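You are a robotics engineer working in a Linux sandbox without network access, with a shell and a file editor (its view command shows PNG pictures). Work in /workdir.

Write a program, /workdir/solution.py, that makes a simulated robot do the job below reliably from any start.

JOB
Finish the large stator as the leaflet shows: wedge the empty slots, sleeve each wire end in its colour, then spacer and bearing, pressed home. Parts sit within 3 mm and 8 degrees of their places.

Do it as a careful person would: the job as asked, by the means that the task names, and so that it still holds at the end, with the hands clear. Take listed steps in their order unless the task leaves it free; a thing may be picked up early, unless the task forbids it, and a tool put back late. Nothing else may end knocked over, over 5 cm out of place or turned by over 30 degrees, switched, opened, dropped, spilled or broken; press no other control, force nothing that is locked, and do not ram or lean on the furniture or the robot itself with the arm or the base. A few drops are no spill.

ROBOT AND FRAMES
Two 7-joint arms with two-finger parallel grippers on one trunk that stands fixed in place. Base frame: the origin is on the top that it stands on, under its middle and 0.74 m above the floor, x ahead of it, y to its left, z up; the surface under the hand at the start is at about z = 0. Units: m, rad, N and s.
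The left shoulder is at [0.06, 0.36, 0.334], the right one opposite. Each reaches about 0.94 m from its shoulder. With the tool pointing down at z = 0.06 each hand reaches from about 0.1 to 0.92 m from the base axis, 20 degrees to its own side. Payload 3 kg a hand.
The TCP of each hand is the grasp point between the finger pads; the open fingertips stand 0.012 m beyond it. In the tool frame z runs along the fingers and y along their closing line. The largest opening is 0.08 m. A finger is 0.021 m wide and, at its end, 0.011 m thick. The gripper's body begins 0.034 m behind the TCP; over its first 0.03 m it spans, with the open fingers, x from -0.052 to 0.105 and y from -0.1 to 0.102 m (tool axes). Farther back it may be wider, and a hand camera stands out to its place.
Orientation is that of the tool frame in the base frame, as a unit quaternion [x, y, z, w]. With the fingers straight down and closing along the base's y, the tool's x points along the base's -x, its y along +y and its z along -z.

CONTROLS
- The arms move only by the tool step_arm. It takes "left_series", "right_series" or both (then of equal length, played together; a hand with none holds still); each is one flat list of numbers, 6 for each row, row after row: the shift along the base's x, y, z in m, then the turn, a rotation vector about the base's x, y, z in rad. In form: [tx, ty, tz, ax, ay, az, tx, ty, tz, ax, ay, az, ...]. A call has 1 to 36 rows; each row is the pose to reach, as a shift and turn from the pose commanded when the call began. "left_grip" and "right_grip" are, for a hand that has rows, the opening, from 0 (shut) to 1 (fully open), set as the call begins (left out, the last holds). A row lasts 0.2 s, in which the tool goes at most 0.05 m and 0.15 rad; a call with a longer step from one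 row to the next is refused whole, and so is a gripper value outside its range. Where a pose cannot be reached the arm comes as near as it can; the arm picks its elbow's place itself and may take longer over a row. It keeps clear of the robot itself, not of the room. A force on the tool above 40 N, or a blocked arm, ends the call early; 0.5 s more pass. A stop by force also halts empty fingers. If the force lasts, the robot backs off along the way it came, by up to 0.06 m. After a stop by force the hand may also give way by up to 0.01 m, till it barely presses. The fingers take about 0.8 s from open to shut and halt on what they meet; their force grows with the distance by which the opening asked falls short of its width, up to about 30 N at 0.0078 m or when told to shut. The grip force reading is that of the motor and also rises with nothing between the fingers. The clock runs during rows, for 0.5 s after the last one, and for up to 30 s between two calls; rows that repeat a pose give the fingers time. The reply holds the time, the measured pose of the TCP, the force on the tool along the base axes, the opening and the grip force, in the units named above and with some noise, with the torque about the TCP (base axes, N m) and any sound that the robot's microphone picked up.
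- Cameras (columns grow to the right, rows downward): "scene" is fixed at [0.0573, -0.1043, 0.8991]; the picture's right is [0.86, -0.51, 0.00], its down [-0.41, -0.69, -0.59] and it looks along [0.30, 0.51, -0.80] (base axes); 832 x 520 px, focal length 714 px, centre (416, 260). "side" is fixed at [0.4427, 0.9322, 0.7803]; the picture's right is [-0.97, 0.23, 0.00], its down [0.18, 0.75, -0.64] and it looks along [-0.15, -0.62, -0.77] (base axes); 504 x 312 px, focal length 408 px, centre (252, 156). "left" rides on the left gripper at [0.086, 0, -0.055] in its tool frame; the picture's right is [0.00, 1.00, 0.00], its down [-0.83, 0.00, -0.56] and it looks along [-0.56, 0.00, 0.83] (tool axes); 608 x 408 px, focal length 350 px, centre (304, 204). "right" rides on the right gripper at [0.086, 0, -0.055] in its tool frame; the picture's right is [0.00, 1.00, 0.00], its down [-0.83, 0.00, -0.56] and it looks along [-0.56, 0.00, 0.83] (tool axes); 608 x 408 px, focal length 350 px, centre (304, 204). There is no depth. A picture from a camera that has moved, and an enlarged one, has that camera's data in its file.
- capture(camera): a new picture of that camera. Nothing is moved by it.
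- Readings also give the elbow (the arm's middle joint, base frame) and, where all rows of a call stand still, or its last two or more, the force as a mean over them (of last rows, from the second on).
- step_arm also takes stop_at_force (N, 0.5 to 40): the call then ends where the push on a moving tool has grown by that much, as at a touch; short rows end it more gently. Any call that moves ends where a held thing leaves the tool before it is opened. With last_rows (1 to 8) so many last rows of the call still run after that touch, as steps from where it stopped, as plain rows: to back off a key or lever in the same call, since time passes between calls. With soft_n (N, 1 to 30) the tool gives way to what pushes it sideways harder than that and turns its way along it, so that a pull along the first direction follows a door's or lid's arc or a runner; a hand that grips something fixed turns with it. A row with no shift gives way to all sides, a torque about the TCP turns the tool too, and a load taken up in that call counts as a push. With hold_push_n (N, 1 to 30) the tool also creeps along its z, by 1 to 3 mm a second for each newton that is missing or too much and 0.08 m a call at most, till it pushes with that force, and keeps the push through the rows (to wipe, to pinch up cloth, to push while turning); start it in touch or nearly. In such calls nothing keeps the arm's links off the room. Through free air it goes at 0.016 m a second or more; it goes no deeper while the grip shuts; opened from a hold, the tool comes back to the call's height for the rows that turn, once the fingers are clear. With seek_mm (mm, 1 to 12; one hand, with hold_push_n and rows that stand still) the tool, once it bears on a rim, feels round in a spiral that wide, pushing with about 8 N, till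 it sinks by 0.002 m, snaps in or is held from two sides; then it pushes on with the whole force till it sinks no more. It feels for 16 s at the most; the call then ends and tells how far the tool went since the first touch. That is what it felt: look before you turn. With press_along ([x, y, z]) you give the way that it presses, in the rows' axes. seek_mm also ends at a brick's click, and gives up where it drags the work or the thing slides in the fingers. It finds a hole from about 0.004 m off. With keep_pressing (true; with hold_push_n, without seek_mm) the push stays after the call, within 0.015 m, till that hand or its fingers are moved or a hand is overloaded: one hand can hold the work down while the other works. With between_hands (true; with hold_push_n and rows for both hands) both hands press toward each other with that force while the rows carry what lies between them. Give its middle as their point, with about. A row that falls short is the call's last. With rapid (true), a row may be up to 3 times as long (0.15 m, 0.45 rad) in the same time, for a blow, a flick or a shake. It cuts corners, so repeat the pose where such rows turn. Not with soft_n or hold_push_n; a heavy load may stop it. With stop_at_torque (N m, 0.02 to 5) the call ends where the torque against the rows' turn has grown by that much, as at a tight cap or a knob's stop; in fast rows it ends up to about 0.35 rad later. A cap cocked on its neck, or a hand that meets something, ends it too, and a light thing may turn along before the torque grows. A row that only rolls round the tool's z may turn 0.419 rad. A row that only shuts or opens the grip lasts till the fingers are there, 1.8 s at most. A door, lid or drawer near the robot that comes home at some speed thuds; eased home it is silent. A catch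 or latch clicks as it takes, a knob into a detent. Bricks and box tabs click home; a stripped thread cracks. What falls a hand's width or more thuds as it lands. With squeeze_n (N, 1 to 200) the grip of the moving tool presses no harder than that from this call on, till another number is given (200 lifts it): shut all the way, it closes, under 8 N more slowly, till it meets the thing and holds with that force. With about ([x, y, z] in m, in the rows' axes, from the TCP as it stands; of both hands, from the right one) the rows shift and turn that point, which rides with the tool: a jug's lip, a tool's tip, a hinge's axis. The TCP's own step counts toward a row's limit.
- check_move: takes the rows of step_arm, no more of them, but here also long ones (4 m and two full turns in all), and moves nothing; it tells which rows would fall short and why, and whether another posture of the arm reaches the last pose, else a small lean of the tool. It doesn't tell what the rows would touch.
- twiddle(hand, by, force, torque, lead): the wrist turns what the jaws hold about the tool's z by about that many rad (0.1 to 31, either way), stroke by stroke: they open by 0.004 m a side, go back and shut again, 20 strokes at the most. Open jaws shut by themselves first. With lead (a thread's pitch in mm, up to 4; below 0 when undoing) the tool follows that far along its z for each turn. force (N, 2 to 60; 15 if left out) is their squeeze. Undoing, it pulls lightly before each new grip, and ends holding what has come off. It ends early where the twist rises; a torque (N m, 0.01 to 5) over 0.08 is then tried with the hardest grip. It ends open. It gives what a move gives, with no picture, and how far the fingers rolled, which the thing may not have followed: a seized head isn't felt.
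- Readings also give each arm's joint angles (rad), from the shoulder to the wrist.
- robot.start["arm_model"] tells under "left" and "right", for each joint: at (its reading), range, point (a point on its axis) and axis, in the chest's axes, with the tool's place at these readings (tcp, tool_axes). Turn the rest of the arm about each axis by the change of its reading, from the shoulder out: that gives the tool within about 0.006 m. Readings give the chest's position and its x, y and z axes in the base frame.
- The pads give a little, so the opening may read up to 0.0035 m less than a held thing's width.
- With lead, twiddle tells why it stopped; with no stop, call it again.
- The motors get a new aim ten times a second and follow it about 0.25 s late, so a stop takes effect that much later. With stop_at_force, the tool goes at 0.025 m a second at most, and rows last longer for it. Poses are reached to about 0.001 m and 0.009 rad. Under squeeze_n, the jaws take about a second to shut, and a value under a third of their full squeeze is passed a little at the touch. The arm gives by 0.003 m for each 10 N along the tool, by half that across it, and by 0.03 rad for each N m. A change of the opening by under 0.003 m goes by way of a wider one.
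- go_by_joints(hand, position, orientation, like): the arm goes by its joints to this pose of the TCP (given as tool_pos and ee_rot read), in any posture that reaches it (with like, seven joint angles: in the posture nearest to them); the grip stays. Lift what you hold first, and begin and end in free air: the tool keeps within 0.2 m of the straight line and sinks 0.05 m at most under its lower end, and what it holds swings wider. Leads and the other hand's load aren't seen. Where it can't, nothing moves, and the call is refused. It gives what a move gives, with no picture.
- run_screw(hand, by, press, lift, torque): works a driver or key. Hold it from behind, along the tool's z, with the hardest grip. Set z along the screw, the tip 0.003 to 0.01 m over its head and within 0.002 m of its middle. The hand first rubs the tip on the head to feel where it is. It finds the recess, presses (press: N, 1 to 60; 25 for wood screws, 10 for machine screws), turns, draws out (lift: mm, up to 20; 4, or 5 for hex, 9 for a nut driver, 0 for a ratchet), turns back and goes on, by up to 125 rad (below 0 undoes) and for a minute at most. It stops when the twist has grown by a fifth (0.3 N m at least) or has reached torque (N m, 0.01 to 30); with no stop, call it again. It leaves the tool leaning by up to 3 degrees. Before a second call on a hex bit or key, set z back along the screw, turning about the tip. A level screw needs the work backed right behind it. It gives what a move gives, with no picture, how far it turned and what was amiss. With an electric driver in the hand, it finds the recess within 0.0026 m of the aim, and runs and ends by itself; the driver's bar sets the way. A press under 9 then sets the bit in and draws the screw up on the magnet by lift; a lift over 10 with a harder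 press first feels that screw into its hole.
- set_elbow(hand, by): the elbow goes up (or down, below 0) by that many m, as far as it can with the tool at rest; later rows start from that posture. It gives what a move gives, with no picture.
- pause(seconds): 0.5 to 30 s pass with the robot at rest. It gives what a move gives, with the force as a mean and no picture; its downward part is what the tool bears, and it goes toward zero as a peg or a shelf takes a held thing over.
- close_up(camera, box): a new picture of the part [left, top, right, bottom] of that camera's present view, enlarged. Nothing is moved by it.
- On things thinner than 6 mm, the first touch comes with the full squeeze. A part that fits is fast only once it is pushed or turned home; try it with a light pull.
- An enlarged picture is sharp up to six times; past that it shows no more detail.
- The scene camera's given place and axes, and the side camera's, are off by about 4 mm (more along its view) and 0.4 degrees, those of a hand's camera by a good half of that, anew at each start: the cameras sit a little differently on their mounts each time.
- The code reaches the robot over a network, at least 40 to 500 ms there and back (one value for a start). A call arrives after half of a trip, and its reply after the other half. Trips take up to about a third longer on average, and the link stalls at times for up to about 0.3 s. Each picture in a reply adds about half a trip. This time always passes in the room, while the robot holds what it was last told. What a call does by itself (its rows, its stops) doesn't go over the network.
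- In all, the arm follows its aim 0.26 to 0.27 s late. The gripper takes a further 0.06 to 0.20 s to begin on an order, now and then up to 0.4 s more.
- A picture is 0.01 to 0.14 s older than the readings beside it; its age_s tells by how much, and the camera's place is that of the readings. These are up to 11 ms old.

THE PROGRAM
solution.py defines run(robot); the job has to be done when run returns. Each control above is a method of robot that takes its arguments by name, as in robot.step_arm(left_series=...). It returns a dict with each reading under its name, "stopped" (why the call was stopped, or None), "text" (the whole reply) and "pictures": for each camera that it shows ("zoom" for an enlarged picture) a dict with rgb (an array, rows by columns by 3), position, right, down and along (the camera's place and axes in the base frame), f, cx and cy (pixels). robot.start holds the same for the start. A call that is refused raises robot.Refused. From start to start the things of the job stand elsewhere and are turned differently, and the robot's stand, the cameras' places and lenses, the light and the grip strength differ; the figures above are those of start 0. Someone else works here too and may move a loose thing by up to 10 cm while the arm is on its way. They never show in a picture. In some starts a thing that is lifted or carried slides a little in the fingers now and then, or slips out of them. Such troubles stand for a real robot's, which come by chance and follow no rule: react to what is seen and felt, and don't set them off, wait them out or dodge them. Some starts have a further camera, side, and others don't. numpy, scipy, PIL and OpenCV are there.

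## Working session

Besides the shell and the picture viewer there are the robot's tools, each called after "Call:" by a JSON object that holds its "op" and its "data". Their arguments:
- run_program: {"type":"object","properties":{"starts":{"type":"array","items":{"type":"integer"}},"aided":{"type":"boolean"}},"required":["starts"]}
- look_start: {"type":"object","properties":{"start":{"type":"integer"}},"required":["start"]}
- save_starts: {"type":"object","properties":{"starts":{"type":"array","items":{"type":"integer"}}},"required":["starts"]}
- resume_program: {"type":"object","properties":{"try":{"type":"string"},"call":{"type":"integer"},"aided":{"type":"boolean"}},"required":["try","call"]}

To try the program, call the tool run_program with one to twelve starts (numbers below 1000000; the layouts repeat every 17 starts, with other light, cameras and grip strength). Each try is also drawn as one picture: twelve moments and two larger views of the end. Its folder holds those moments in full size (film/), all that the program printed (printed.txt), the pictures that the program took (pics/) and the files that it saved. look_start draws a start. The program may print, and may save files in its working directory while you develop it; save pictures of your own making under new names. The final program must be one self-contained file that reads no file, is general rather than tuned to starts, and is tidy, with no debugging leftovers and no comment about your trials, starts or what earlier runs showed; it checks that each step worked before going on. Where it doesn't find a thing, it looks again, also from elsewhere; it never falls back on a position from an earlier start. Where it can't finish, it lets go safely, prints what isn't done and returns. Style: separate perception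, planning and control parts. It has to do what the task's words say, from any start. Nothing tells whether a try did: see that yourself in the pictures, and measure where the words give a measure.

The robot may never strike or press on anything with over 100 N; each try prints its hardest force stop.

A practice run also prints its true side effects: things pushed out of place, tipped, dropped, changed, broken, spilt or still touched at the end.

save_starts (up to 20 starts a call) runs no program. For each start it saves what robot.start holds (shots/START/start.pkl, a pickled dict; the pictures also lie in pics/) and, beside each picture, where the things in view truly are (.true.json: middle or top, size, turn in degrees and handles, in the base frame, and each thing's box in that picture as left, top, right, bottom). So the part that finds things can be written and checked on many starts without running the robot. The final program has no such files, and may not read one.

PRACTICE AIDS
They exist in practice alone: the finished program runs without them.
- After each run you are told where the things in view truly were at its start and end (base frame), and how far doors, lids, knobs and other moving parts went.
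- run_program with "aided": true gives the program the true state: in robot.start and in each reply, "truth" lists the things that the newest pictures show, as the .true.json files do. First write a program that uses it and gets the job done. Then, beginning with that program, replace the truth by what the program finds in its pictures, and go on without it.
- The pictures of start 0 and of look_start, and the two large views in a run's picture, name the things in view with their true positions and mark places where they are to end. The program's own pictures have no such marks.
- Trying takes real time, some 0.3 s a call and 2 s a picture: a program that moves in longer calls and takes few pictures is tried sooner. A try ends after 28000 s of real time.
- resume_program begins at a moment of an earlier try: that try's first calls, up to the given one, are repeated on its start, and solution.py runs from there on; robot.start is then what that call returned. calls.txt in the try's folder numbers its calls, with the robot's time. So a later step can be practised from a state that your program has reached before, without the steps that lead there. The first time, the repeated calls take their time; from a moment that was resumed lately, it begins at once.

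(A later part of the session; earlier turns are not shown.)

```bash
cd /workdir; cat src/50_job.py
```

```text
# ==========================================================================
# The job
# ==========================================================================

CLEAR_HEIGHT = 0.42
SURVEY_PLACES = ((0.385, 0.25, 0.55), (0.385, 0.48, 0.45), (0.385, 0.05, 0.45), (0.28, 0.28, 0.45))      # of the camera
TOUCH, PUSH, PRESS = 3.5, 7.0, 15.0
SURE, DOUBTFUL = 0.45, 0.33      # scores of a fallen part
PROBES = np.array([(0, 0), (0, 0), (1, 0), (-1, 0), (0, 1), (0, -1), (2, 0), (-2, 0), (1, 0), (-1, 0)]) * 1.2 * MM
COSTLY = 13.0      # a part is rather moved to a bare spot first than taken to its seat by a plan that costs more
MOST_TRIES, MOST_SETBACKS = 10, 24


class Job:
    def __init__(self, robot):
        self.robot, self.scene = robot, Scene()
        self.planner = Planner(robot.start, self.scene)
        self.arms = {hand: Arm(robot, hand, self.planner) for hand in HANDS}
        self.arm = self.arms['right']
        self.seat = self.transfer = self.stroke = None      # those under way
        self.held = None      # the pose, in the tool frame, of the part in the fingers
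        self.tries, self.set_down = Counter(), []
        self.first_pictures = self.last_pictures = None      # of the stator from all sides

    # Getting about

    def use(self, hand):
        """Let this hand work, with the other one out of its way."""
        if hand != self.arm.hand:
            self.arm.travel(PARKED[self.arm.hand])
            self.arms[hand].reply = self.arm.reply
            self.arm = self.arms[hand]
        if self.arm.mount is None and self.scene.seats:
            self.study_stator()

    def approach(self, stroke):
        """Go to the top of a stroke, and make sure that the arm can go down it."""
        self.withdraw()
        self.stroke = stroke
        self.arm.travel(stroke.posture, stroke.high)
        if not self.arm.reaches(stroke.low):
            raise Setback('the place is out of reach')

    def withdraw(self):
        """Go back up the stroke that is under way."""
        stroke, self.stroke = self.stroke, None
        if stroke is not None:
            self.arm.rise(stroke.high[2, 3])

    def visit(self, views):
        """Go to one view after another with open fingers, leaving out those that the arm doesn't get to."""
        for view in views:
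            try:
                self.arm.travel(view.posture, view.high)
            except Setback:
                continue
            self.arm.grip(FULL_OPENING)
            yield view

    # Looking

    def overviews(self):
        """Pictures of the table from above, from one place after another."""
        self.use('left')
        for place in SURVEY_PLACES:
            tool = pose(place, [[0, 1, 0], [1, 0, 0], [0, 0, -1]]) @ np.linalg.inv(self.arm.camera)
            for _ in self.visit(self.planner.strokes('left', [tool], FULL_OPENING, shortest=0)):
                yield self.arm.overview()

    def pictures_of(self, points, distances):
        """Close pictures of these points from several sides."""
        views = plan_views(self.planner, self.arm.hand, self.arm.camera, points.mean(0), distances)
        return [self.arm.look(points) for _ in self.visit(views)]

    def stator_outline(self):
        return carried(self.scene.stator, arc((0, 0, RIM_TOP), STATOR_RADIUS + 12 * MM)[:, :3])

    def survey(self):
        """Find the stator, the things round it, and how far the job has come."""
        scene = self.scene
        for picture in self.overviews():
            show('survey',picture,np.zeros((0,6))) #DBG
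            stator = find_stator(picture)
            if stator is not None:
                scene.stator = stator
                read_overview(picture, scene)
                self.study_stator()
                picture.camera = picture.given @ self.arm.mount
                record('survey',self.arm.last,picture=picture,scene=scene) #DBG
                read_overview(picture, scene)
                log('survey',[(p.colour,p.pose[:2,3].round(3)) for p in scene.parts],len(scene.spots),'spots') #DBG
                return
        raise Setback('the stator is not found')

    def study_stator(self, final=False):
        """Look at the stator from all sides: that gives its pose, the camera's mount, and the state of the seats.

        A fallen part may hide a seat, so those that are done are doubted only at the final look.
        """
        scene = self.scene
        pictures = self.pictures_of(self.stator_outline(), (0.33, 0.21, 0.21, 0.21))
        if len(pictures) < 2:
            raise Setback('the arm gets to no place from where to see the stator')
        record('calib',self.arm.last,pictures=pictures,scene=scene,hand=self.arm.hand) #DBG
        scene.stator, self.arm.mount = calibrate(pictures, scene.stator)
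        for p in pictures: show('calib',p,placed(self.scene.stator,stator_edges())) #DBG
        self.first_pictures, self.last_pictures = self.first_pictures or pictures, pictures
        if not scene.seats:
            scene.seats = order_seats(self.planner, find_seats(pictures, scene.stator))
        for seat in scene.seats:
            if seat.state != 'home' or (final and seat.shape not in RINGS):
                seat.state = seat_state(pictures, scene.stator, seat)

    def sight_stator(self):
        """Measure the stator anew from where the hand is.  Returns the picture."""
        picture = self.arm.look(self.stator_outline())
        self.scene.stator = measure_stator(picture, self.scene.stator)
        return picture

    def sight_held(self, touched):
        """Measure anew how the part sits in the fingers."""
        arm, shape = self.arm, self.transfer.part.shape
        picture = arm.look(box_round(arm.pose @ self.held, shape, 10 * MM))
        record('held',arm.last,picture=picture,tool=arm.pose,part=self.transfer.part,held=self.held,opening=arm.width,touched=touched) #DBG
        self.held = measure_held(picture, arm.pose, shape, self.held, arm.width, touched)
        log('    pose-aim',((arm.pose-arm.aim)[:3,3]*1e3).round(2),'stator',(self.scene.stator[:3,3]*1e3).round(1)) #DBG
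        true_held(arm.last,arm.pose@self.held,self.transfer.part) #DBG

    def search(self, seat):
        """Find a part for the seat, wherever it stands or lies.  A doubtful sight of it on the stator comes last."""
        scene, shape = self.scene, seat.shape
        sureness, on_stator = measure_loose(self.last_pictures, scene, seat, scene.stator[:3, 3] + [0, 0, 90 * MM],
                                            np.array([64, 64, 26]) * MM, self.first_pictures)
        record('top',self.arm.last,pictures=self.last_pictures,before=self.first_pictures,scene=scene,seat=seat) #DBG
        if sureness > SURE:
            truth(self.robot,scene) #DBG
            return [on_stator]
        for picture in self.overviews():
            show('search',picture,np.zeros((0,6))); record('search',self.arm.last,picture=picture,scene=scene,seat=seat) #DBG
            racks, parts = find_racks(picture, scene.stator)
            scene.racks += [rack for rack in racks if all(gap(rack, known) > RACK_WIDTH / 2 for known in scene.racks)]
            parts = [part for part in parts if part.colour == seat.colour]
            if parts:
                return parts
            guesses = [part for part in self.set_down if part.colour == seat.colour]
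            guesses += guess_lying(picture, scene, shape, seat.colour)
            guesses += guess_upright(picture, scene, shape, seat.colour)
            fits = sorted((rate_guess(picture, guess) for guess in guesses), key=lambda fit: -fit[0])
            log('  guesses',[(round(s,2),'UL'[not g.upright],g.middle[:2,3].round(3)) for s,g in fits[:4]]) #DBG
            for guess in [guess for score, guess in fits[:2] if score > DOUBTFUL]:
                pictures = [picture] + self.pictures_of(box_round(guess.pose, shape, 20 * MM), (0.23, 0.23))
                record('loose',self.arm.last,pictures=pictures,guess=guess,scene=scene) #DBG
                score, part = measure_loose(pictures, scene, seat, guess.middle[:3, 3], np.array([12, 12, 16]) * MM)
                middle = part.middle[:3, 3]
                if score > SURE and middle[2] > scene.ground(middle) - 5 * MM and not scene.behind_leaflet(middle):
                    truth(self.robot,scene) #DBG
                    return [part]
        truth(self.robot,scene) #DBG
        self.tries[seat] += 1
        if sureness > DOUBTFUL:
            return [on_stator]
        raise Setback('no part for it is found')

    # Handling

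    def reach_for(self, transfer):
        """Bring the fingertips down beside the part, steered by a look at it.  Returns that picture."""
        self.use(transfer.pick.hand)
        arm, part, grip, stroke = self.arm, transfer.part, transfer.grip, transfer.pick
        arm.grip(grip.opening)
        self.approach(stroke)
        goal = shift(z=-grip.hover) @ stroke.low
        planned = part.pose = goal @ grip.held
        arm.glide(shift(z=SHORT_STROKE) @ stroke.low)
        picture = arm.look(box_round(part.pose, part.shape, 10 * MM))
        part.pose = measure_part([picture], part)
        goal = pose(part.pose[:3, 3]) @ turn(z=rotation_between(planned, part.pose)[2]) @ pose(-planned[:3, 3]) @ goal
        arm.glide(shift(z=(12 if grip.hover else 22) * MM) @ goal)
        step, force = (0.7 * MM, TOUCH) if grip.hover else (3 * MM, 5.0)
        arm.move(shift(z=-2 * grip.hover) @ goal, step, rest=2, force=force)
        log('  pick err',((arm.pose-goal)[:3,3]*1e3).round(2),bool(arm.reply['stopped']),arm.reading('contact_force')) #DBG
        if arm.pose[2, 3] > goal[2, 3] + 3 * MM + grip.hover:
            raise Setback('the fingers met something')
        return picture

    def take(self, transfer):
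        """Grip the part, and note how it sits in the fingers."""
        picture = self.reach_for(transfer)
        arm, part, grip = self.arm, transfer.part, transfer.grip
        part.pose = measure_part([picture, arm.look(box_round(part.pose, part.shape, 6 * MM))], part)
        arm.grip(0)
        log('  width',arm.width,arm.reading('contact_force')) #DBG
        if not max(grip.width - 3.5 * MM, 0.8 * MM) < arm.width < grip.opening - 6 * MM:
            arm.grip(grip.opening)
            raise Setback('the grip missed')
        seen = np.linalg.inv(arm.pose) @ part.middle
        seen[1, 3] = 0      # the pads centre the part and square it
        self.held = squared(seen, np.array([0, 1, 0])) @ shift(z=part.shape.length / 2)
        log('  held0',((self.held-grip.held)[:3,3]*1e3).round(2),(rotation_between(grip.held,self.held)/DEG).round(1)) #DBG
        self.scene.parts = [other for other in self.scene.parts if other is not part]
        self.transfer, arm.load, arm.gripped = transfer, box_round(self.held, part.shape, 4 * MM), arm.width
        maybe_drop(self,part) #DBG

    def touch_down(self, stroke):
        """Lower the held part till it touches."""
        self.approach(stroke)
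        self.arm.glide(shift(z=15 * MM) @ stroke.low)
        self.arm.move(shift(z=-10 * MM) @ stroke.low, MM, force=TOUCH)
        log('  put err',((self.arm.pose-stroke.low)[:3,3]*1e3).round(2),self.arm.reading('contact_force')) #DBG

    def put_down(self, stroke):
        """Lay the held part down.  A wedge can be fitted only once it lies flat."""
        arm, part, grip = self.arm, self.transfer.part, self.transfer.grip
        self.touch_down(stroke)
        frame = arm.pose @ self.held
        self.scene.parts.append(self.scene.laid_down(part, frame))
        self.set_down.append(self.scene.laid_down(part, frame))
        arm.let_go(grip.opening)
        if replace(part, pose=frame).on_edge:
            arm.rise(arm.aim[2, 3] + 5 * MM)
            arm.glide(shift(*14 * MM * frame[:2, 0]) @ arm.aim)
        self.withdraw()

    def tool_at(self, seat, top, probe=(0, 0)):
        """The tool's pose, on the stroke under way, that has the held part's top at this height over its seat."""
        heading = symmetries(seat.shape)[self.stroke.index]
        return seat.pose(self.scene.stator, top) @ heading @ shift(*probe) @ np.linalg.inv(self.held)

    def feel_in(self, seat, probe):
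        """Lower the held part into its seat, this far off the aim.  Returns whether the seat has caught it."""
        arm, shape = self.arm, seat.shape
        over = shape.entry + shape.length

        def lower(top, step, force):
            return arm.move(self.tool_at(seat, top, probe), step, rest=1, force=force)

        def foot():
            entry = seat.pose(self.scene.stator, shape.entry)
            return carried(np.linalg.inv(entry) @ arm.pose @ self.held, np.array([0, 0, -shape.length]))

        stopped = lower(over + 3 * MM, 3 * MM, TOUCH) or lower(over - 4 * MM, 0.7 * MM, TOUCH)
        log('  entry',probe*1e3,(foot()*1e3).round(2),bool(stopped),arm.reading('contact_force')) #DBG
        if stopped and (shape in RINGS or foot()[2] > -1.5 * MM):
            return foot()[2] < -shape.caught
        if shape is SLEEVE:      # it might swing aside and pass the wire
            lower(over - 10 * MM, 1.5 * MM, PUSH)
            self.sight_held(touched=True)
            log('  aside',(foot()*1e3).round(2)) #DBG
            if np.linalg.norm(foot()[:2]) > 3 * MM or foot()[2] > -shape.caught:
                return False
        lower(shape.release, 1.5 * MM if shape is SLEEVE else 0.7 * MM, PUSH)
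        log('  down',(foot()*1e3).round(2),bool(arm.reply['stopped']),arm.reading('contact_force')) #DBG
        return foot()[2] < -shape.caught

    def insert(self, seat):
        """Bring the held part into its seat, and let it go there."""
        arm, grip, over = self.arm, self.transfer.grip, seat.shape.entry + seat.shape.length
        self.approach(self.transfer.place)
        touched = False
        for probe in PROBES:
            tool = self.tool_at(seat, over + 15 * MM)
            too_low = RIM_TOP + 70 * MM - (tool @ arm.camera)[2, 3]      # for the camera to see the stator
            arm.glide(shift(z=max(min(too_low, self.stroke.high[2, 3] - tool[2, 3]), 0)) @ tool)
            self.sight_stator()
            self.sight_held(touched)
            if np.linalg.norm(rotation_between(grip.held, self.held)) > 7 * DEG:      # the hand must come another way
                self.withdraw()
                grip, touched = replace(grip, held=self.held), False
                places = plan_places(self.planner, arm.hand, seat, grip)
                if not places:
                    raise Setback('the part has swung too far in the fingers')
                self.approach(places[0])
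            elif self.feel_in(seat, probe):
                arm.let_go(grip.width + LETTING_GO)
                return self.withdraw()
            else:
                touched = True
                arm.rise(self.tool_at(seat, over + 8 * MM)[2, 3])
        raise Setback('the part does not go in')

    def press(self, seat):
        """Press the part home with the fingertips, and feel where it then stands."""
        stroke, shape = plan_press(self.planner, seat, self.arm.hand), seat.shape
        if stroke is None:
            raise Setback('neither hand can press there')
        planned = np.linalg.inv(self.scene.stator) @ shift(z=-HOVER) @ stroke.low
        self.use(stroke.hand)
        arm = self.arm
        arm.grip(shape.straddle)
        self.approach(stroke)
        above = shift(z=shape.entry + shape.length - shape.home + 3 * MM)
        arm.glide(above @ self.scene.stator @ planned)
        self.sight_stator()
        home = self.scene.stator @ planned
        arm.glide(above @ home)
        stopped = (arm.move(shift(z=4 * MM) @ home, 1.2 * MM, force=PRESS)
                   or arm.move(shift(z=-9 * MM) @ home, 0.6 * MM, force=PRESS))
        proud = arm.pose[2, 3] - home[2, 3]
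        log('press',seat,round(proud*1e3,2),bool(stopped),'snap' in arm.reply['text'],'tilt',round(np.arcsin(home[2,0])/DEG)) #DBG
        if not stopped or abs(proud) > 2.5 * MM:
            raise Setback(f'pressed, the fingertips stand {proud / MM:.1f} mm above its home')
        self.withdraw()

    def turn_over(self, seat):
        """Take a ring off the shaft and set it on its rim; grip it anew with the hand upright, and tip it over."""
        part = Part(seat.shape, seat.colour, seat.pose(self.scene.stator, seat.shape.home))
        transfer = plan_turnover(self.planner, part, self.arm.hand)
        if transfer is None:
            raise Setback('it does not snap in, and neither hand can turn it over')
        log_plan('TURN OVER',seat,transfer,self) #DBG
        self.take(transfer)
        seat.state = 'empty'
        self.touch_down(transfer.place)
        arm, opening = self.arm, transfer.grip.opening
        leaning, middle = arm.aim, shift(*carried(self.held, np.array([0, 0, -part.shape.length / 2])))
        arm.let_go(opening)
        truth(self.robot,self.scene) #DBG
        arm.glide(shift(z=MM) @ leaning @ middle @ turn(y=-STEEPEST) @ np.linalg.inv(middle))
        arm.grip(0)
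        log('  regrip',arm.width) #DBG
        arm.rise(arm.aim[2, 3] + 3 * MM)
        arm.move(shift(z=4 * MM) @ leaning, rest=2, force=GUARD)
        truth(self.robot,self.scene) #DBG
        arm.grip(opening)
        self.withdraw()
        truth(self.robot,self.scene) #DBG

    # The order of things

    def advance(self, seat):
        """Do the next step for this seat: press its part home, fit it, or first move it to a better place."""
        scene = self.scene
        self.planner.least_room = LEAST_ROOM if self.tries[seat] < MOST_TRIES / 2 else LAST_ROOM
        if seat.state == 'on':
            self.press(seat)
            if seat.shape is BEARING and not any(arm.heard_snap for arm in self.arms.values()):      # it is upside down
                if self.tries[seat] + 2 <= MOST_TRIES:
                    self.turn_over(seat)
                raise Setback('it has not snapped in')
            seat.state = 'home'
            return
        if seat.shape in RINGS and self.tries[seat] > 2:      # look at it closely this time
            scene.parts = [part for part in scene.parts if part.colour != seat.colour]
        if not any(part.colour == seat.colour for part in scene.parts):
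            scene.parts += self.search(seat)
        parts = [part for part in scene.parts if part.colour == seat.colour]
        transfer = plan_transfer(self.planner, parts, seat, self.arm.hand)
        if transfer is None or transfer.cost > COSTLY:
            relocation = plan_relocation(self.planner, parts[0], seat, self.arm.hand)
            if relocation is not None:
                log_plan('RELOCATE',seat,relocation,self) #DBG
                self.take(relocation)
                return self.put_down(relocation.place)
        if transfer is None:
            self.tries[seat] += 1
            raise Setback('neither hand can bring the part there')
        log_plan('',seat,transfer,self) #DBG
        self.take(transfer)
        self.insert(seat)
        self.arm.grip(self.arm.width + APPROACH)
        seat.state = 'on' if seat.shape in RINGS else seat_state([self.sight_stator()], scene.stator, seat)
        if seat.state == 'empty':
            raise Setback('the part is not seen in its seat')

    def back_off(self):
        """Get the hand clear, and lay down what it holds: on a bare spot, or else where it came from."""
        self.withdraw()
        if self.arm.load is not None:
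            transfer = self.transfer
            puts = plan_put_downs(self.planner, transfer.part, transfer.grip, transfer.pick)
            self.put_down(puts[0] if puts else transfer.pick)

    def next_seat(self):
        """The first seat that is not done and still has tries left.  The bearing waits for the spacer."""
        for seat in self.scene.seats:
            if seat.state != 'home' and self.tries[seat] < MOST_TRIES:
                return seat
            if seat.state != 'home' and seat.shape is SPACER:
                break
        return None

    def work(self):
        """Take stock, then fill the seats in their order, till a look at the stator shows nothing more to do."""
        self.seat = None
        self.back_off()
        self.survey()
        while (seat := self.next_seat()) is not None:
            self.seat = seat
            self.tries[seat] += 1
            self.advance(seat)
            if self.next_seat() is None:
                self.seat = None
                self.study_stator(final=True)

    def do(self):
        for arm in self.arms.values():
            arm.rise(CLEAR_HEIGHT)
        for _ in range(MOST_SETBACKS):
            try:
                self.work()
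                break
            except (Setback, self.robot.Refused) as setback:
                print(f'{self.seat or "Taking stock"}: {setback}')
                log('SETBACK',self.seat,setback,'t',self.arm.reply['time'],'tcp',self.arm.pose[:3,3],'w',self.arm.width) #DBG
                show('setback',self.arm.picture(self.robot.capture(camera=self.arm.hand)['pictures'][self.arm.hand]),np.zeros((0,6))) #DBG
                if self.stroke is not None and not isinstance(setback, Slip):
                    self.planner.failed.append(self.stroke)
        try:
            self.back_off()
            self.arm.travel(PARKED[self.arm.hand])
        except (Setback, self.robot.Refused) as setback:
            print(f'Clearing the hands: {setback}')

    def undone(self):
        return [str(seat) for seat in self.scene.seats if seat.state != 'home'] if self.scene.seats else ['everything']


def run(robot):
    job = Job(robot)
    job.do()
    print('Not done: ' + ', '.join(job.undone()) if job.undone() else 'The stator is finished.')
    log('END',job.undone(),'t',job.arm.reply['time']) #DBG
```

```bash
cd /workdir; cat src/00_head.py; cat src/20_find.py
```

```text
"""Finish the large stator: wedges, then sleeves, then spacer and bearing.

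Perception finds the things by colour from above and measures them by their
edges from close by.  Planning picks hand, grasp and arm posture for each part.
Control moves the arms, and the job at the end ties the three together.

Units are m, rad and N.  A pose is a 4 x 4 matrix in the base frame.
"""
from collections import Counter
from dataclasses import dataclass, field, replace
from itertools import permutations

import cv2
import numpy as np
from scipy.ndimage import uniform_filter
from scipy.optimize import least_squares
from scipy.sparse.csgraph import dijkstra
from scipy.spatial.distance import cdist
from scipy.spatial.transform import Rotation

MM = 1e-3
DEG = np.pi / 180
HANDS = ('left', 'right')


class Setback(Exception):
    """A step did not work; the message tells what was seen or felt."""


class Slip(Setback):
    """The held part has left the fingers."""


# ==========================================================================
# Geometry and the things of the job
# ==========================================================================

def pose(place=(0, 0, 0), axes=np.eye(3)):
    result = np.eye(4)
    result[:3, :3], result[:3, 3] = axes, place
    return result


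def shift(x=0.0, y=0.0, z=0.0):
    return pose((x, y, z))


def turn(x=0.0, y=0.0, z=0.0):
    return pose(axes=Rotation.from_rotvec([x, y, z]).as_matrix())


def nudge(step):
    """The pose for a shift and a rotation vector, six numbers in all."""
    return shift(*step[:3]) @ turn(*step[3:6])


def rotation_between(old, new):
    return Rotation.from_matrix(new[..., :3, :3] @ np.swapaxes(old[..., :3, :3], -1, -2)).as_rotvec()


def carried(frame, points):
    return points @ frame[:3, :3].T + frame[:3, 3]


def yawed(frame, yaw):
    """The frame turned about the upright through its origin."""
    return pose(frame[:3, 3], turn(z=yaw)[:3, :3] @ frame[:3, :3])


def squared(frame, direction):
    """The frame turned about its origin so that the nearest of its axes lies along the direction."""
    cosines = direction @ frame[:3, :3]
    nearest = np.abs(cosines).argmax()
    correction = Rotation.align_vectors([direction], [frame[:3, nearest] * np.sign(cosines[nearest])])[0]
    return pose(frame[:3, 3], correction.as_matrix() @ frame[:3, :3])


def grid(*axes):
    return np.stack(np.meshgrid(*axes, indexing='ij'), -1).reshape(-1, len(axes))


def span(reach, step):
    count = round(reach / step)
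    return np.arange(-count, count + 1) * step


@dataclass(frozen=True)
class Shape:
    """A kind of part.  Its frame lies in its top face, with z up and y along its width."""
    name: str
    length: float
    width: float
    thickness: float
    bore: float
    bevel: float       # of its rims, or the length of a wedge's point
    stored: float      # height of its top where it waits
    hold: float        # the TCP grips it this far above its top
    radius: float      # of its seat, from the stator's axis
    entry: float       # height at which its foot meets the seat
    caught: float      # with its foot this far in, the seat guides it
    release: float     # height of its top when it is let go
    home: float        # height of its top when it is home
    straddle: float    # opening of the fingertips that press it home


WEDGE = Shape('wedge', *np.array([28, 11.4, 3.2, 0, 3.5, 34, 3, 55.5, 68, 4.5, 90, 73, 0]) * MM)
SLEEVE = Shape('sleeve', *np.array([32, 6.6, 6.6, 3.4, 0, 46, -2, 36, 115, 8, 110, 110, 4.5]) * MM)
SPACER = Shape('spacer', *np.array([12, 22, 22, 12.4, 0.75, 12, 3, 0, 113.3, 1.2, 95, 89, 16]) * MM)
BEARING = Shape('bearing', *np.array([10, 32, 32, 12.2, 0.5, 10, 4.5, 0, 113.3, 1.2, 103, 99, 16]) * MM)
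RINGS = (SPACER, BEARING)
SLEEVE_COLOURS = ('black', 'red', 'yellow', 'blue')

STATOR_RADIUS, RIM_TOP, WINDING_TOP, COLLAR_TOP = np.array([62.5, 65, 74, 77.5]) * MM
SLOT_ANGLES = np.arange(12) * 30 * DEG
WIRE_ANGLES = (45 + 90 * np.arange(4)) * DEG
NEST_DEPTH, NEST_WIDTH, NEST_TOP = np.array([114, 148, 6.5]) * MM
RACK_LENGTH, RACK_WIDTH, RACK_TOP, PEG_TOP = np.array([160, 44, 16, 28]) * MM
RACK_STATIONS = np.array([-60, -20, 20, 60]) * MM
LEAFLET_WIDTH, LEAFLET_HEIGHT, LEAFLET_LEAN, LEAFLET_DEPTH = 0.42, 0.265, 0.138, 0.193


def sides_of(shape):
    """The ways in which a part can lie: its turn about its length, and its height and width then."""
    on_edge = [(turn(z=np.pi / 2), shape.width, shape.thickness)]
    return [(turn(), shape.thickness, shape.width)] + on_edge * (shape is WEDGE)


def box_round(frame, shape, margin=0.0):
    """The corners of a box round a part at this pose."""
    x, y = shape.thickness / 2 + margin, shape.width / 2 + margin
    return carried(frame, grid([-x, x], [-y, y], [-shape.length - margin, margin]))


def box_distance(u, v, half_u, half_v):
    return np.maximum(np.abs(u) - half_u, np.abs(v) - half_v)


def gap(one, other):
    """The level distance between two poses."""
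    return np.linalg.norm(one[:2, 3] - other[:2, 3])


@dataclass(eq=False)
class Part:
    shape: Shape
    colour: str
    pose: np.ndarray
    leaning: bool = False      # it rests on something else than the ground, and its pose is not sure

    @property
    def upright(self):
        return abs(self.pose[2, 2]) > 0.7

    @property
    def on_edge(self):
        return self.shape is WEDGE and abs(self.pose[2, 1]) > 0.7

    @property
    def plain(self):
        """How far down a wedge is plain to see: the foot of one that stands is in the rack or in the shade."""
        return WEDGE.stored - RACK_TOP if self.upright else WEDGE.length

    @property
    def middle(self):
        return self.pose @ shift(z=-self.shape.length / 2)

    @property
    def levelled(self):
        """Its pose once it has settled on the nearest of its sides."""
        return squared(self.middle, np.array([0, 0, 1])) @ shift(z=self.shape.length / 2)


@dataclass(eq=False)
class Seat:
    """A place on the stator that wants a part.  It is 'empty', or the part is 'on' it, or 'home'."""
    shape: Shape
    colour: str
    angle: float
    state: str = 'empty'

    def pose(self, stator, top):
        return stator @ turn(z=self.angle) @ shift(self.shape.radius, 0, top)

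    def __str__(self):
        if self.shape is WEDGE:
            return f'wedge at {self.angle / DEG:.0f} degrees'
        return f'{self.colour} {self.shape.name}'


@dataclass
class Scene:
    """What is known of the table.  The frames of stator, leaflet and racks lie in its top."""
    stator: np.ndarray = None
    leaflet: np.ndarray = None
    racks: list = field(default_factory=list)
    parts: list = field(default_factory=list)
    seats: list = field(default_factory=list)
    spots: list = field(default_factory=list)

    def ground(self, points):
        """The height of the table, nest, rack or stator under these points."""
        x, y, _ = np.moveaxis(carried(np.linalg.inv(self.stator), points), -1, 0)
        height = NEST_TOP * (box_distance(x, y, NEST_DEPTH / 2, NEST_WIDTH / 2) < 0)
        for rack in self.racks:
            u, v, _ = np.moveaxis(carried(np.linalg.inv(rack), points), -1, 0)
            height = np.where(box_distance(u, v, RACK_LENGTH / 2, RACK_WIDTH / 2) < 0, RACK_TOP, height)
        return np.where(np.hypot(x, y) < STATOR_RADIUS, WINDING_TOP, height)

    def behind_leaflet(self, points):
        """Whether these points lie behind the leaflet's foot, where its pictures show parts too."""
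        if self.leaflet is None:
            return np.zeros(points.shape[:-1], bool)
        u, v, _ = np.moveaxis(carried(np.linalg.inv(self.leaflet), points), -1, 0)
        return (u > 0) & (np.abs(v) < LEAFLET_WIDTH / 2)

    def laid_down(self, part, frame):
        """The part as it comes to rest when let go at this pose.  A wedge on its edge is tipped over along its x."""
        part = Part(part.shape, part.colour, frame)
        if part.on_edge:
            part.pose = frame @ shift(WEDGE.width / 2 + WEDGE.thickness / 2) @ turn(z=np.pi / 2)
        drop = box_round(part.levelled, part.shape)[:, 2].min() - self.ground(part.middle[:3, 3])
        return replace(part, pose=shift(z=-drop) @ part.levelled)


# ==========================================================================
# Perception: the things of the job
# ==========================================================================

FIXED = 1e-6           # the prior of a number that is not to be fitted
GOOD_STATOR = 0.35     # the least edge score of the stator
WORK_RADIUS = 0.45     # the parts are sought this far round the stator


def ring_distance(u, v, inner, outer):
    return np.abs(np.hypot(u, v) - (inner + outer) / 2) - (outer - inner) / 2


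def match_shape(picture, colour, heights, distance, size, step, yaws=(0.0,), count=4, scene=None):
    """The best places (score, pose) where a colour fills a level shape at these heights, and not its surroundings.

    distance(u, v) is the signed distance from the shape's outline; size bounds the shape.
    With a scene, the heights are those over its ground, and only the green table round the stator counts.
    """
    xs = np.arange(0.0, 0.75, step)
    ys = np.arange(-0.45, 0.90, step) if scene is None else scene.stator[1, 3] + span(WORK_RADIUS, step)
    points = grid(xs, ys, [0.0]).reshape(len(xs), len(ys), 3)
    if scene is not None:
        points[..., 2] = scene.ground(points)
    seen = np.min([picture.is_colour(colour, points + [0, 0, height]) for height in heights], 0)
    x, y = np.meshgrid(span(size + 8 * step, step), span(size + 8 * step, step), indexing='ij')
    scores, best_yaw = np.full(seen.shape, -np.inf), np.zeros(seen.shape)
    for yaw in yaws:
        away = distance(x * np.cos(yaw) + y * np.sin(yaw), y * np.cos(yaw) - x * np.sin(yaw)) / step
        inside, around = away < 0, (away > 1.5) & (away < 7)
        score = cv2.filter2D(seen, -1, inside / inside.sum() - around / around.sum(), borderType=cv2.BORDER_CONSTANT)
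        best_yaw[score > scores] = yaw
        scores = np.maximum(scores, score)
    if scene is not None:
        away = np.linalg.norm(points[..., :2] - scene.stator[:2, 3], axis=-1)
        table = np.maximum(picture.is_colour('table', points), points[..., 2] > 0)
        scores -= 0.5 * away
        scores[(away < STATOR_RADIUS) | (away > WORK_RADIUS) | (cv2.blur(table, x.shape) < 0.25)] = -np.inf
        scores[scene.behind_leaflet(points)] = -np.inf
    matches = []
    for _ in range(count):
        i, j = np.unravel_index(scores.argmax(), scores.shape)
        matches.append((scores[i, j], pose(points[i, j]) @ turn(z=best_yaw[i, j])))
        scores[np.hypot(*np.meshgrid(xs - xs[i], ys - ys[j], indexing='ij')) < size] = -np.inf
    return matches


def find_stator(picture):
    """The large stator: a copper ring whose rim, wedges and collars lie as in the model."""
    matches = match_shape(picture, 'copper', [WINDING_TOP], lambda u, v: ring_distance(u, v, 24 * MM, 49 * MM),
                          50 * MM, 2 * MM)
    views = {picture: stator_edges()[::2]}
    score, frame = best(search_level(views, frame, 6 * MM, MM, span(45 * DEG, 3 * DEG)) for _, frame in matches)
    log('stator score',round(score,2)) #DBG
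    return frame if score > GOOD_STATOR else None


def find_leaflet(picture, stator):
    """The middle of the foot of the leaflet behind the stator, with x pointing into it."""
    def table_round_foot(u, v):
        inward = np.minimum(u, LEAFLET_WIDTH / 2 - np.abs(v))
        return np.where((u > 16 * MM) | (inward < -16 * MM), np.nan, inward)

    matches = match_shape(picture, 'table', [0.0], table_round_foot, LEAFLET_WIDTH / 2 + 20 * MM, 3 * MM,
                          span(40 * DEG, 1.5 * DEG), 3)
    0 and log('leaflet',[(round(s,2),f[:2,3].round(3)) for s,f in matches]) #DBG
    matches = [frame for score, frame in matches
               if score > 0.6 and carried(np.linalg.inv(frame), stator[:3, 3])[0] < -STATOR_RADIUS]
    return min(matches, key=lambda frame: gap(frame, stator), default=None)


def marks_of(shape):
    """Points, in a part's frame, that show its colour: along its body, or on its face if it is a ring."""
    if shape in RINGS:
        return arc((0, 0, 0), (shape.width + shape.bore) / 4)[:, :3]
    return grid([0.0], span(0.15 * shape.width, 0.15 * shape.width), -np.linspace(6, 24, 7) * MM)


def colour_share(picture, part):
    """The share of the part that shows its colour.  The flanks of a standing wedge are in the shade: its top counts."""
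    marks = marks_of(part.shape) * [1, 1, 0.06 if part.shape is WEDGE and part.upright else 1]
    return picture.is_colour(part.colour, carried(part.pose, marks)).mean()


def likeness(pictures, part):
    """How well the part's edges and colour, at its pose, agree with the pictures: from 0 to 1."""
    views = views_of(pictures, part.shape, part.pose, part.plain)
    edges = sum(edge_score(picture, placed(part.pose, edges)) for picture, edges in views.items())
    return max(edges, 0) * sum(colour_share(picture, part) for picture in pictures) / max(len(pictures), 1) ** 2


def find_racks(picture, stator):
    """The wooden racks round the stator, and the wedges and sleeves that stand in them."""
    matches = match_shape(picture, 'wood', [RACK_TOP - MM],
                          lambda u, v: box_distance(u, v, RACK_LENGTH / 2, RACK_WIDTH / 2),
                          RACK_LENGTH / 2 + 4 * MM, 2 * MM, np.arange(0, 180, 3) * DEG)
    0 and log('racks',[(round(s,2),f[:2,3].round(3)) for s,f in matches]) #DBG
    outline = np.vstack([line((-RACK_LENGTH / 2, s * RACK_WIDTH / 2, 0), (RACK_LENGTH / 2, s * RACK_WIDTH / 2, 0), 30)
                         for s in (-1, 1)]
                        + [line((s * RACK_LENGTH / 2, -RACK_WIDTH / 2, 0), (s * RACK_LENGTH / 2, RACK_WIDTH / 2, 0), 12)
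                           for s in (-1, 1)]) + [0, 0, RACK_TOP - MM, 0, 0, 0]
    racks, parts = [], []
    for score, rack in matches:
        if score < 0.55 or not 0.09 < gap(rack, stator) < WORK_RADIUS:
            continue
        _, rack = refine({picture: outline}, rack, [3 * MM, 3 * MM, FIXED, FIXED, FIXED, 3 * DEG],
                         (4 * MM, 3 * MM, 2 * MM))
        racks.append(rack)
        for station in RACK_STATIONS:
            guesses = [Part(shape, colour, rack @ shift(station + dx, dy, shape.stored))
                       for shape, colour in [(WEDGE, 'white')] + [(SLEEVE, colour) for colour in SLEEVE_COLOURS]
                       for dx, dy in grid(span(2 * MM, MM), span(2 * MM, 2 * MM))]
            shares = [colour_share(picture, guess) - 10 * gap(guess.pose, rack @ shift(station)) for guess in guesses]
            0 and log('  station',{c:round(max(s for s,g in zip(shares,guesses) if g.colour==c),2) for c in ('white',)+SLEEVE_COLOURS}) #DBG
            part = guesses[np.argmax(shares)]
            views = views_of([picture], part.shape, part.pose, part.plain)
            if max(shares) > 0.6 and search_level(views, part.pose, 2 * MM, 0.5 * MM)[0] > 0.42:
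                parts.append(part)
    return racks, parts


def guess_upright(picture, scene, shape, colour):
    """Guesses at where a part stands on end."""
    def outline(u, v):
        if shape in RINGS:
            return ring_distance(u, v, shape.bore / 2 + 0.5 * MM, shape.width / 2 - 0.5 * MM)
        return box_distance(u, v, shape.thickness / 2, shape.width / 2)

    heights = shape.length * np.array([1.0] if shape in RINGS else [0.15, 0.85])
    yaws = np.arange(0, 180, 30) * DEG if shape is WEDGE else (0.0,)
    matches = match_shape(picture, colour, heights, outline, max(shape.width / 2, 10 * MM), MM, yaws, 16, scene)
    return [Part(shape, colour, frame @ shift(z=shape.length)) for score, frame in matches if score > 0.2]


def guess_lying(picture, scene, shape, colour):
    """Guesses at where a part lies on its side, or a wedge on its edge."""
    guesses = []
    for roll, height, width in sides_of(shape):
        matches = match_shape(picture, colour, [height if shape is WEDGE else height / 2],
                              lambda u, v: box_distance(u, v, shape.length / 2, width / 2),
                              max(shape.length, width) / 2 + 2 * MM, MM, np.arange(0, 180, 10) * DEG, 12, scene)
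        lying = shift(shape.length / 2, 0, height / 2) @ turn(y=np.pi / 2) @ roll
        guesses += [Part(shape, colour, frame @ lying) for score, frame in matches if score > 0.2]
    return guesses


def attitudes_of(shape):
    """Turns that cover the ways in which a part can point, leaving aside which end is which."""
    pointings = [turn(z=yaw) @ turn(y=lean) for lean in np.arange(0, 91, 15) * DEG
                 for yaw in np.linspace(0, 2 * np.pi, max(round(24 * np.sin(lean)), 1), endpoint=False)
                 if lean < 80 * DEG or yaw < np.pi]
    rolls = np.arange(0, 180, 30) * DEG if shape is WEDGE else (0.0,)
    return [pointing @ turn(z=roll) for pointing in pointings for roll in rolls]


def guess_anyhow(pictures, shape, colour, centre, reach, before):
    """Guesses at a part that may point any way, with its middle within reach of the centre, the best first.

    The pictures vote for the points in space that have its colour, and those from before vote against them.
    """
    step = 1.5 * MM
    axes = [middle + span(most + (shape.length + shape.width) / 2, step) for middle, most in zip(centre, reach)]
    points, size = grid(*axes), [len(axis) for axis in axes]
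    votes = sum(sign / len(group) * picture.is_colour(colour, points.reshape(*size, 3))
                for sign, group in ((1, pictures), (-1, before)) for picture in group)
    within = np.flatnonzero((np.abs(points - centre) <= reach).all(1))
    nearby = uniform_filter(votes, round(shape.width / step)).ravel()[within]
    places, guesses = within[np.argsort(-nearby)[:20000]], []
    for attitude in attitudes_of(shape):
        frame = attitude @ shift(z=shape.length / 2)
        cells = np.round(carried(frame, marks_of(shape)[::2]) / step).astype(int) @ [size[1] * size[2], size[2], 1]
        shares = votes.ravel()[places[:, None] + cells].mean(1)
        likely = np.argsort(-shares)[:1500 if shape in RINGS else 200]
        middles = points[places[likely]]
        first = shift(*middles[0]) @ frame
        scores = shares[likely] * sum(picture.edge_scores(placed(first, edges), middles - middles[0], MM)
                                      for picture, edges in views_of(pictures, shape, first).items())
        guesses.append((scores.max(), Part(shape, colour, shift(*middles[scores.argmax()]) @ frame)))
    return [guess for _, guess in sorted(guesses, key=lambda guess: -guess[0])]


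def find_ring(picture, scene, shape, colour):
    """The spacer or the bearing, if it lies flat on the bare table."""
    views = {picture: np.vstack([arc((0, 0, 0), shape.width / 2, 36), arc((0, 0, 0), shape.bore / 2, 24)])}
    candidates = [(0.62, None)]
    for part in guess_upright(picture, scene, shape, colour):
        score, part.pose = search_level(views, part.pose, 4 * MM, 0.5 * MM)
        if not scene.ground(carried(part.pose, views[picture][:, :3])).any():
            candidates.append((score * colour_share(picture, part), part))
    return best(candidates)[1]


def find_bare_spots(picture, stator):
    """Places near the stator where a hand's breadth of the table is bare."""
    spots = grid(span(0.25, 0.05), span(0.25, 0.05), [0.0]) + stator[:3, 3] * [1, 1, 0]
    patch = grid(span(40 * MM, 4 * MM), span(40 * MM, 4 * MM), [0.0])
    return [pose(spot) for spot in spots[picture.is_colour('table', spots[:, None] + patch).mean(1) > 0.97]]


def read_overview(picture, scene):
    """Put the leaflet, racks, waiting parts and bare spots that a picture from above shows into the scene."""
    leaflet = find_leaflet(picture, scene.stator)
    scene.leaflet = scene.leaflet if leaflet is None else leaflet
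    scene.racks, scene.parts = find_racks(picture, scene.stator)
    rings = [find_ring(picture, scene, SPACER, 'brass'), find_ring(picture, scene, BEARING, 'steel')]
    scene.parts += [ring for ring in rings if ring]
    scene.spots = find_bare_spots(picture, scene.stator)
```

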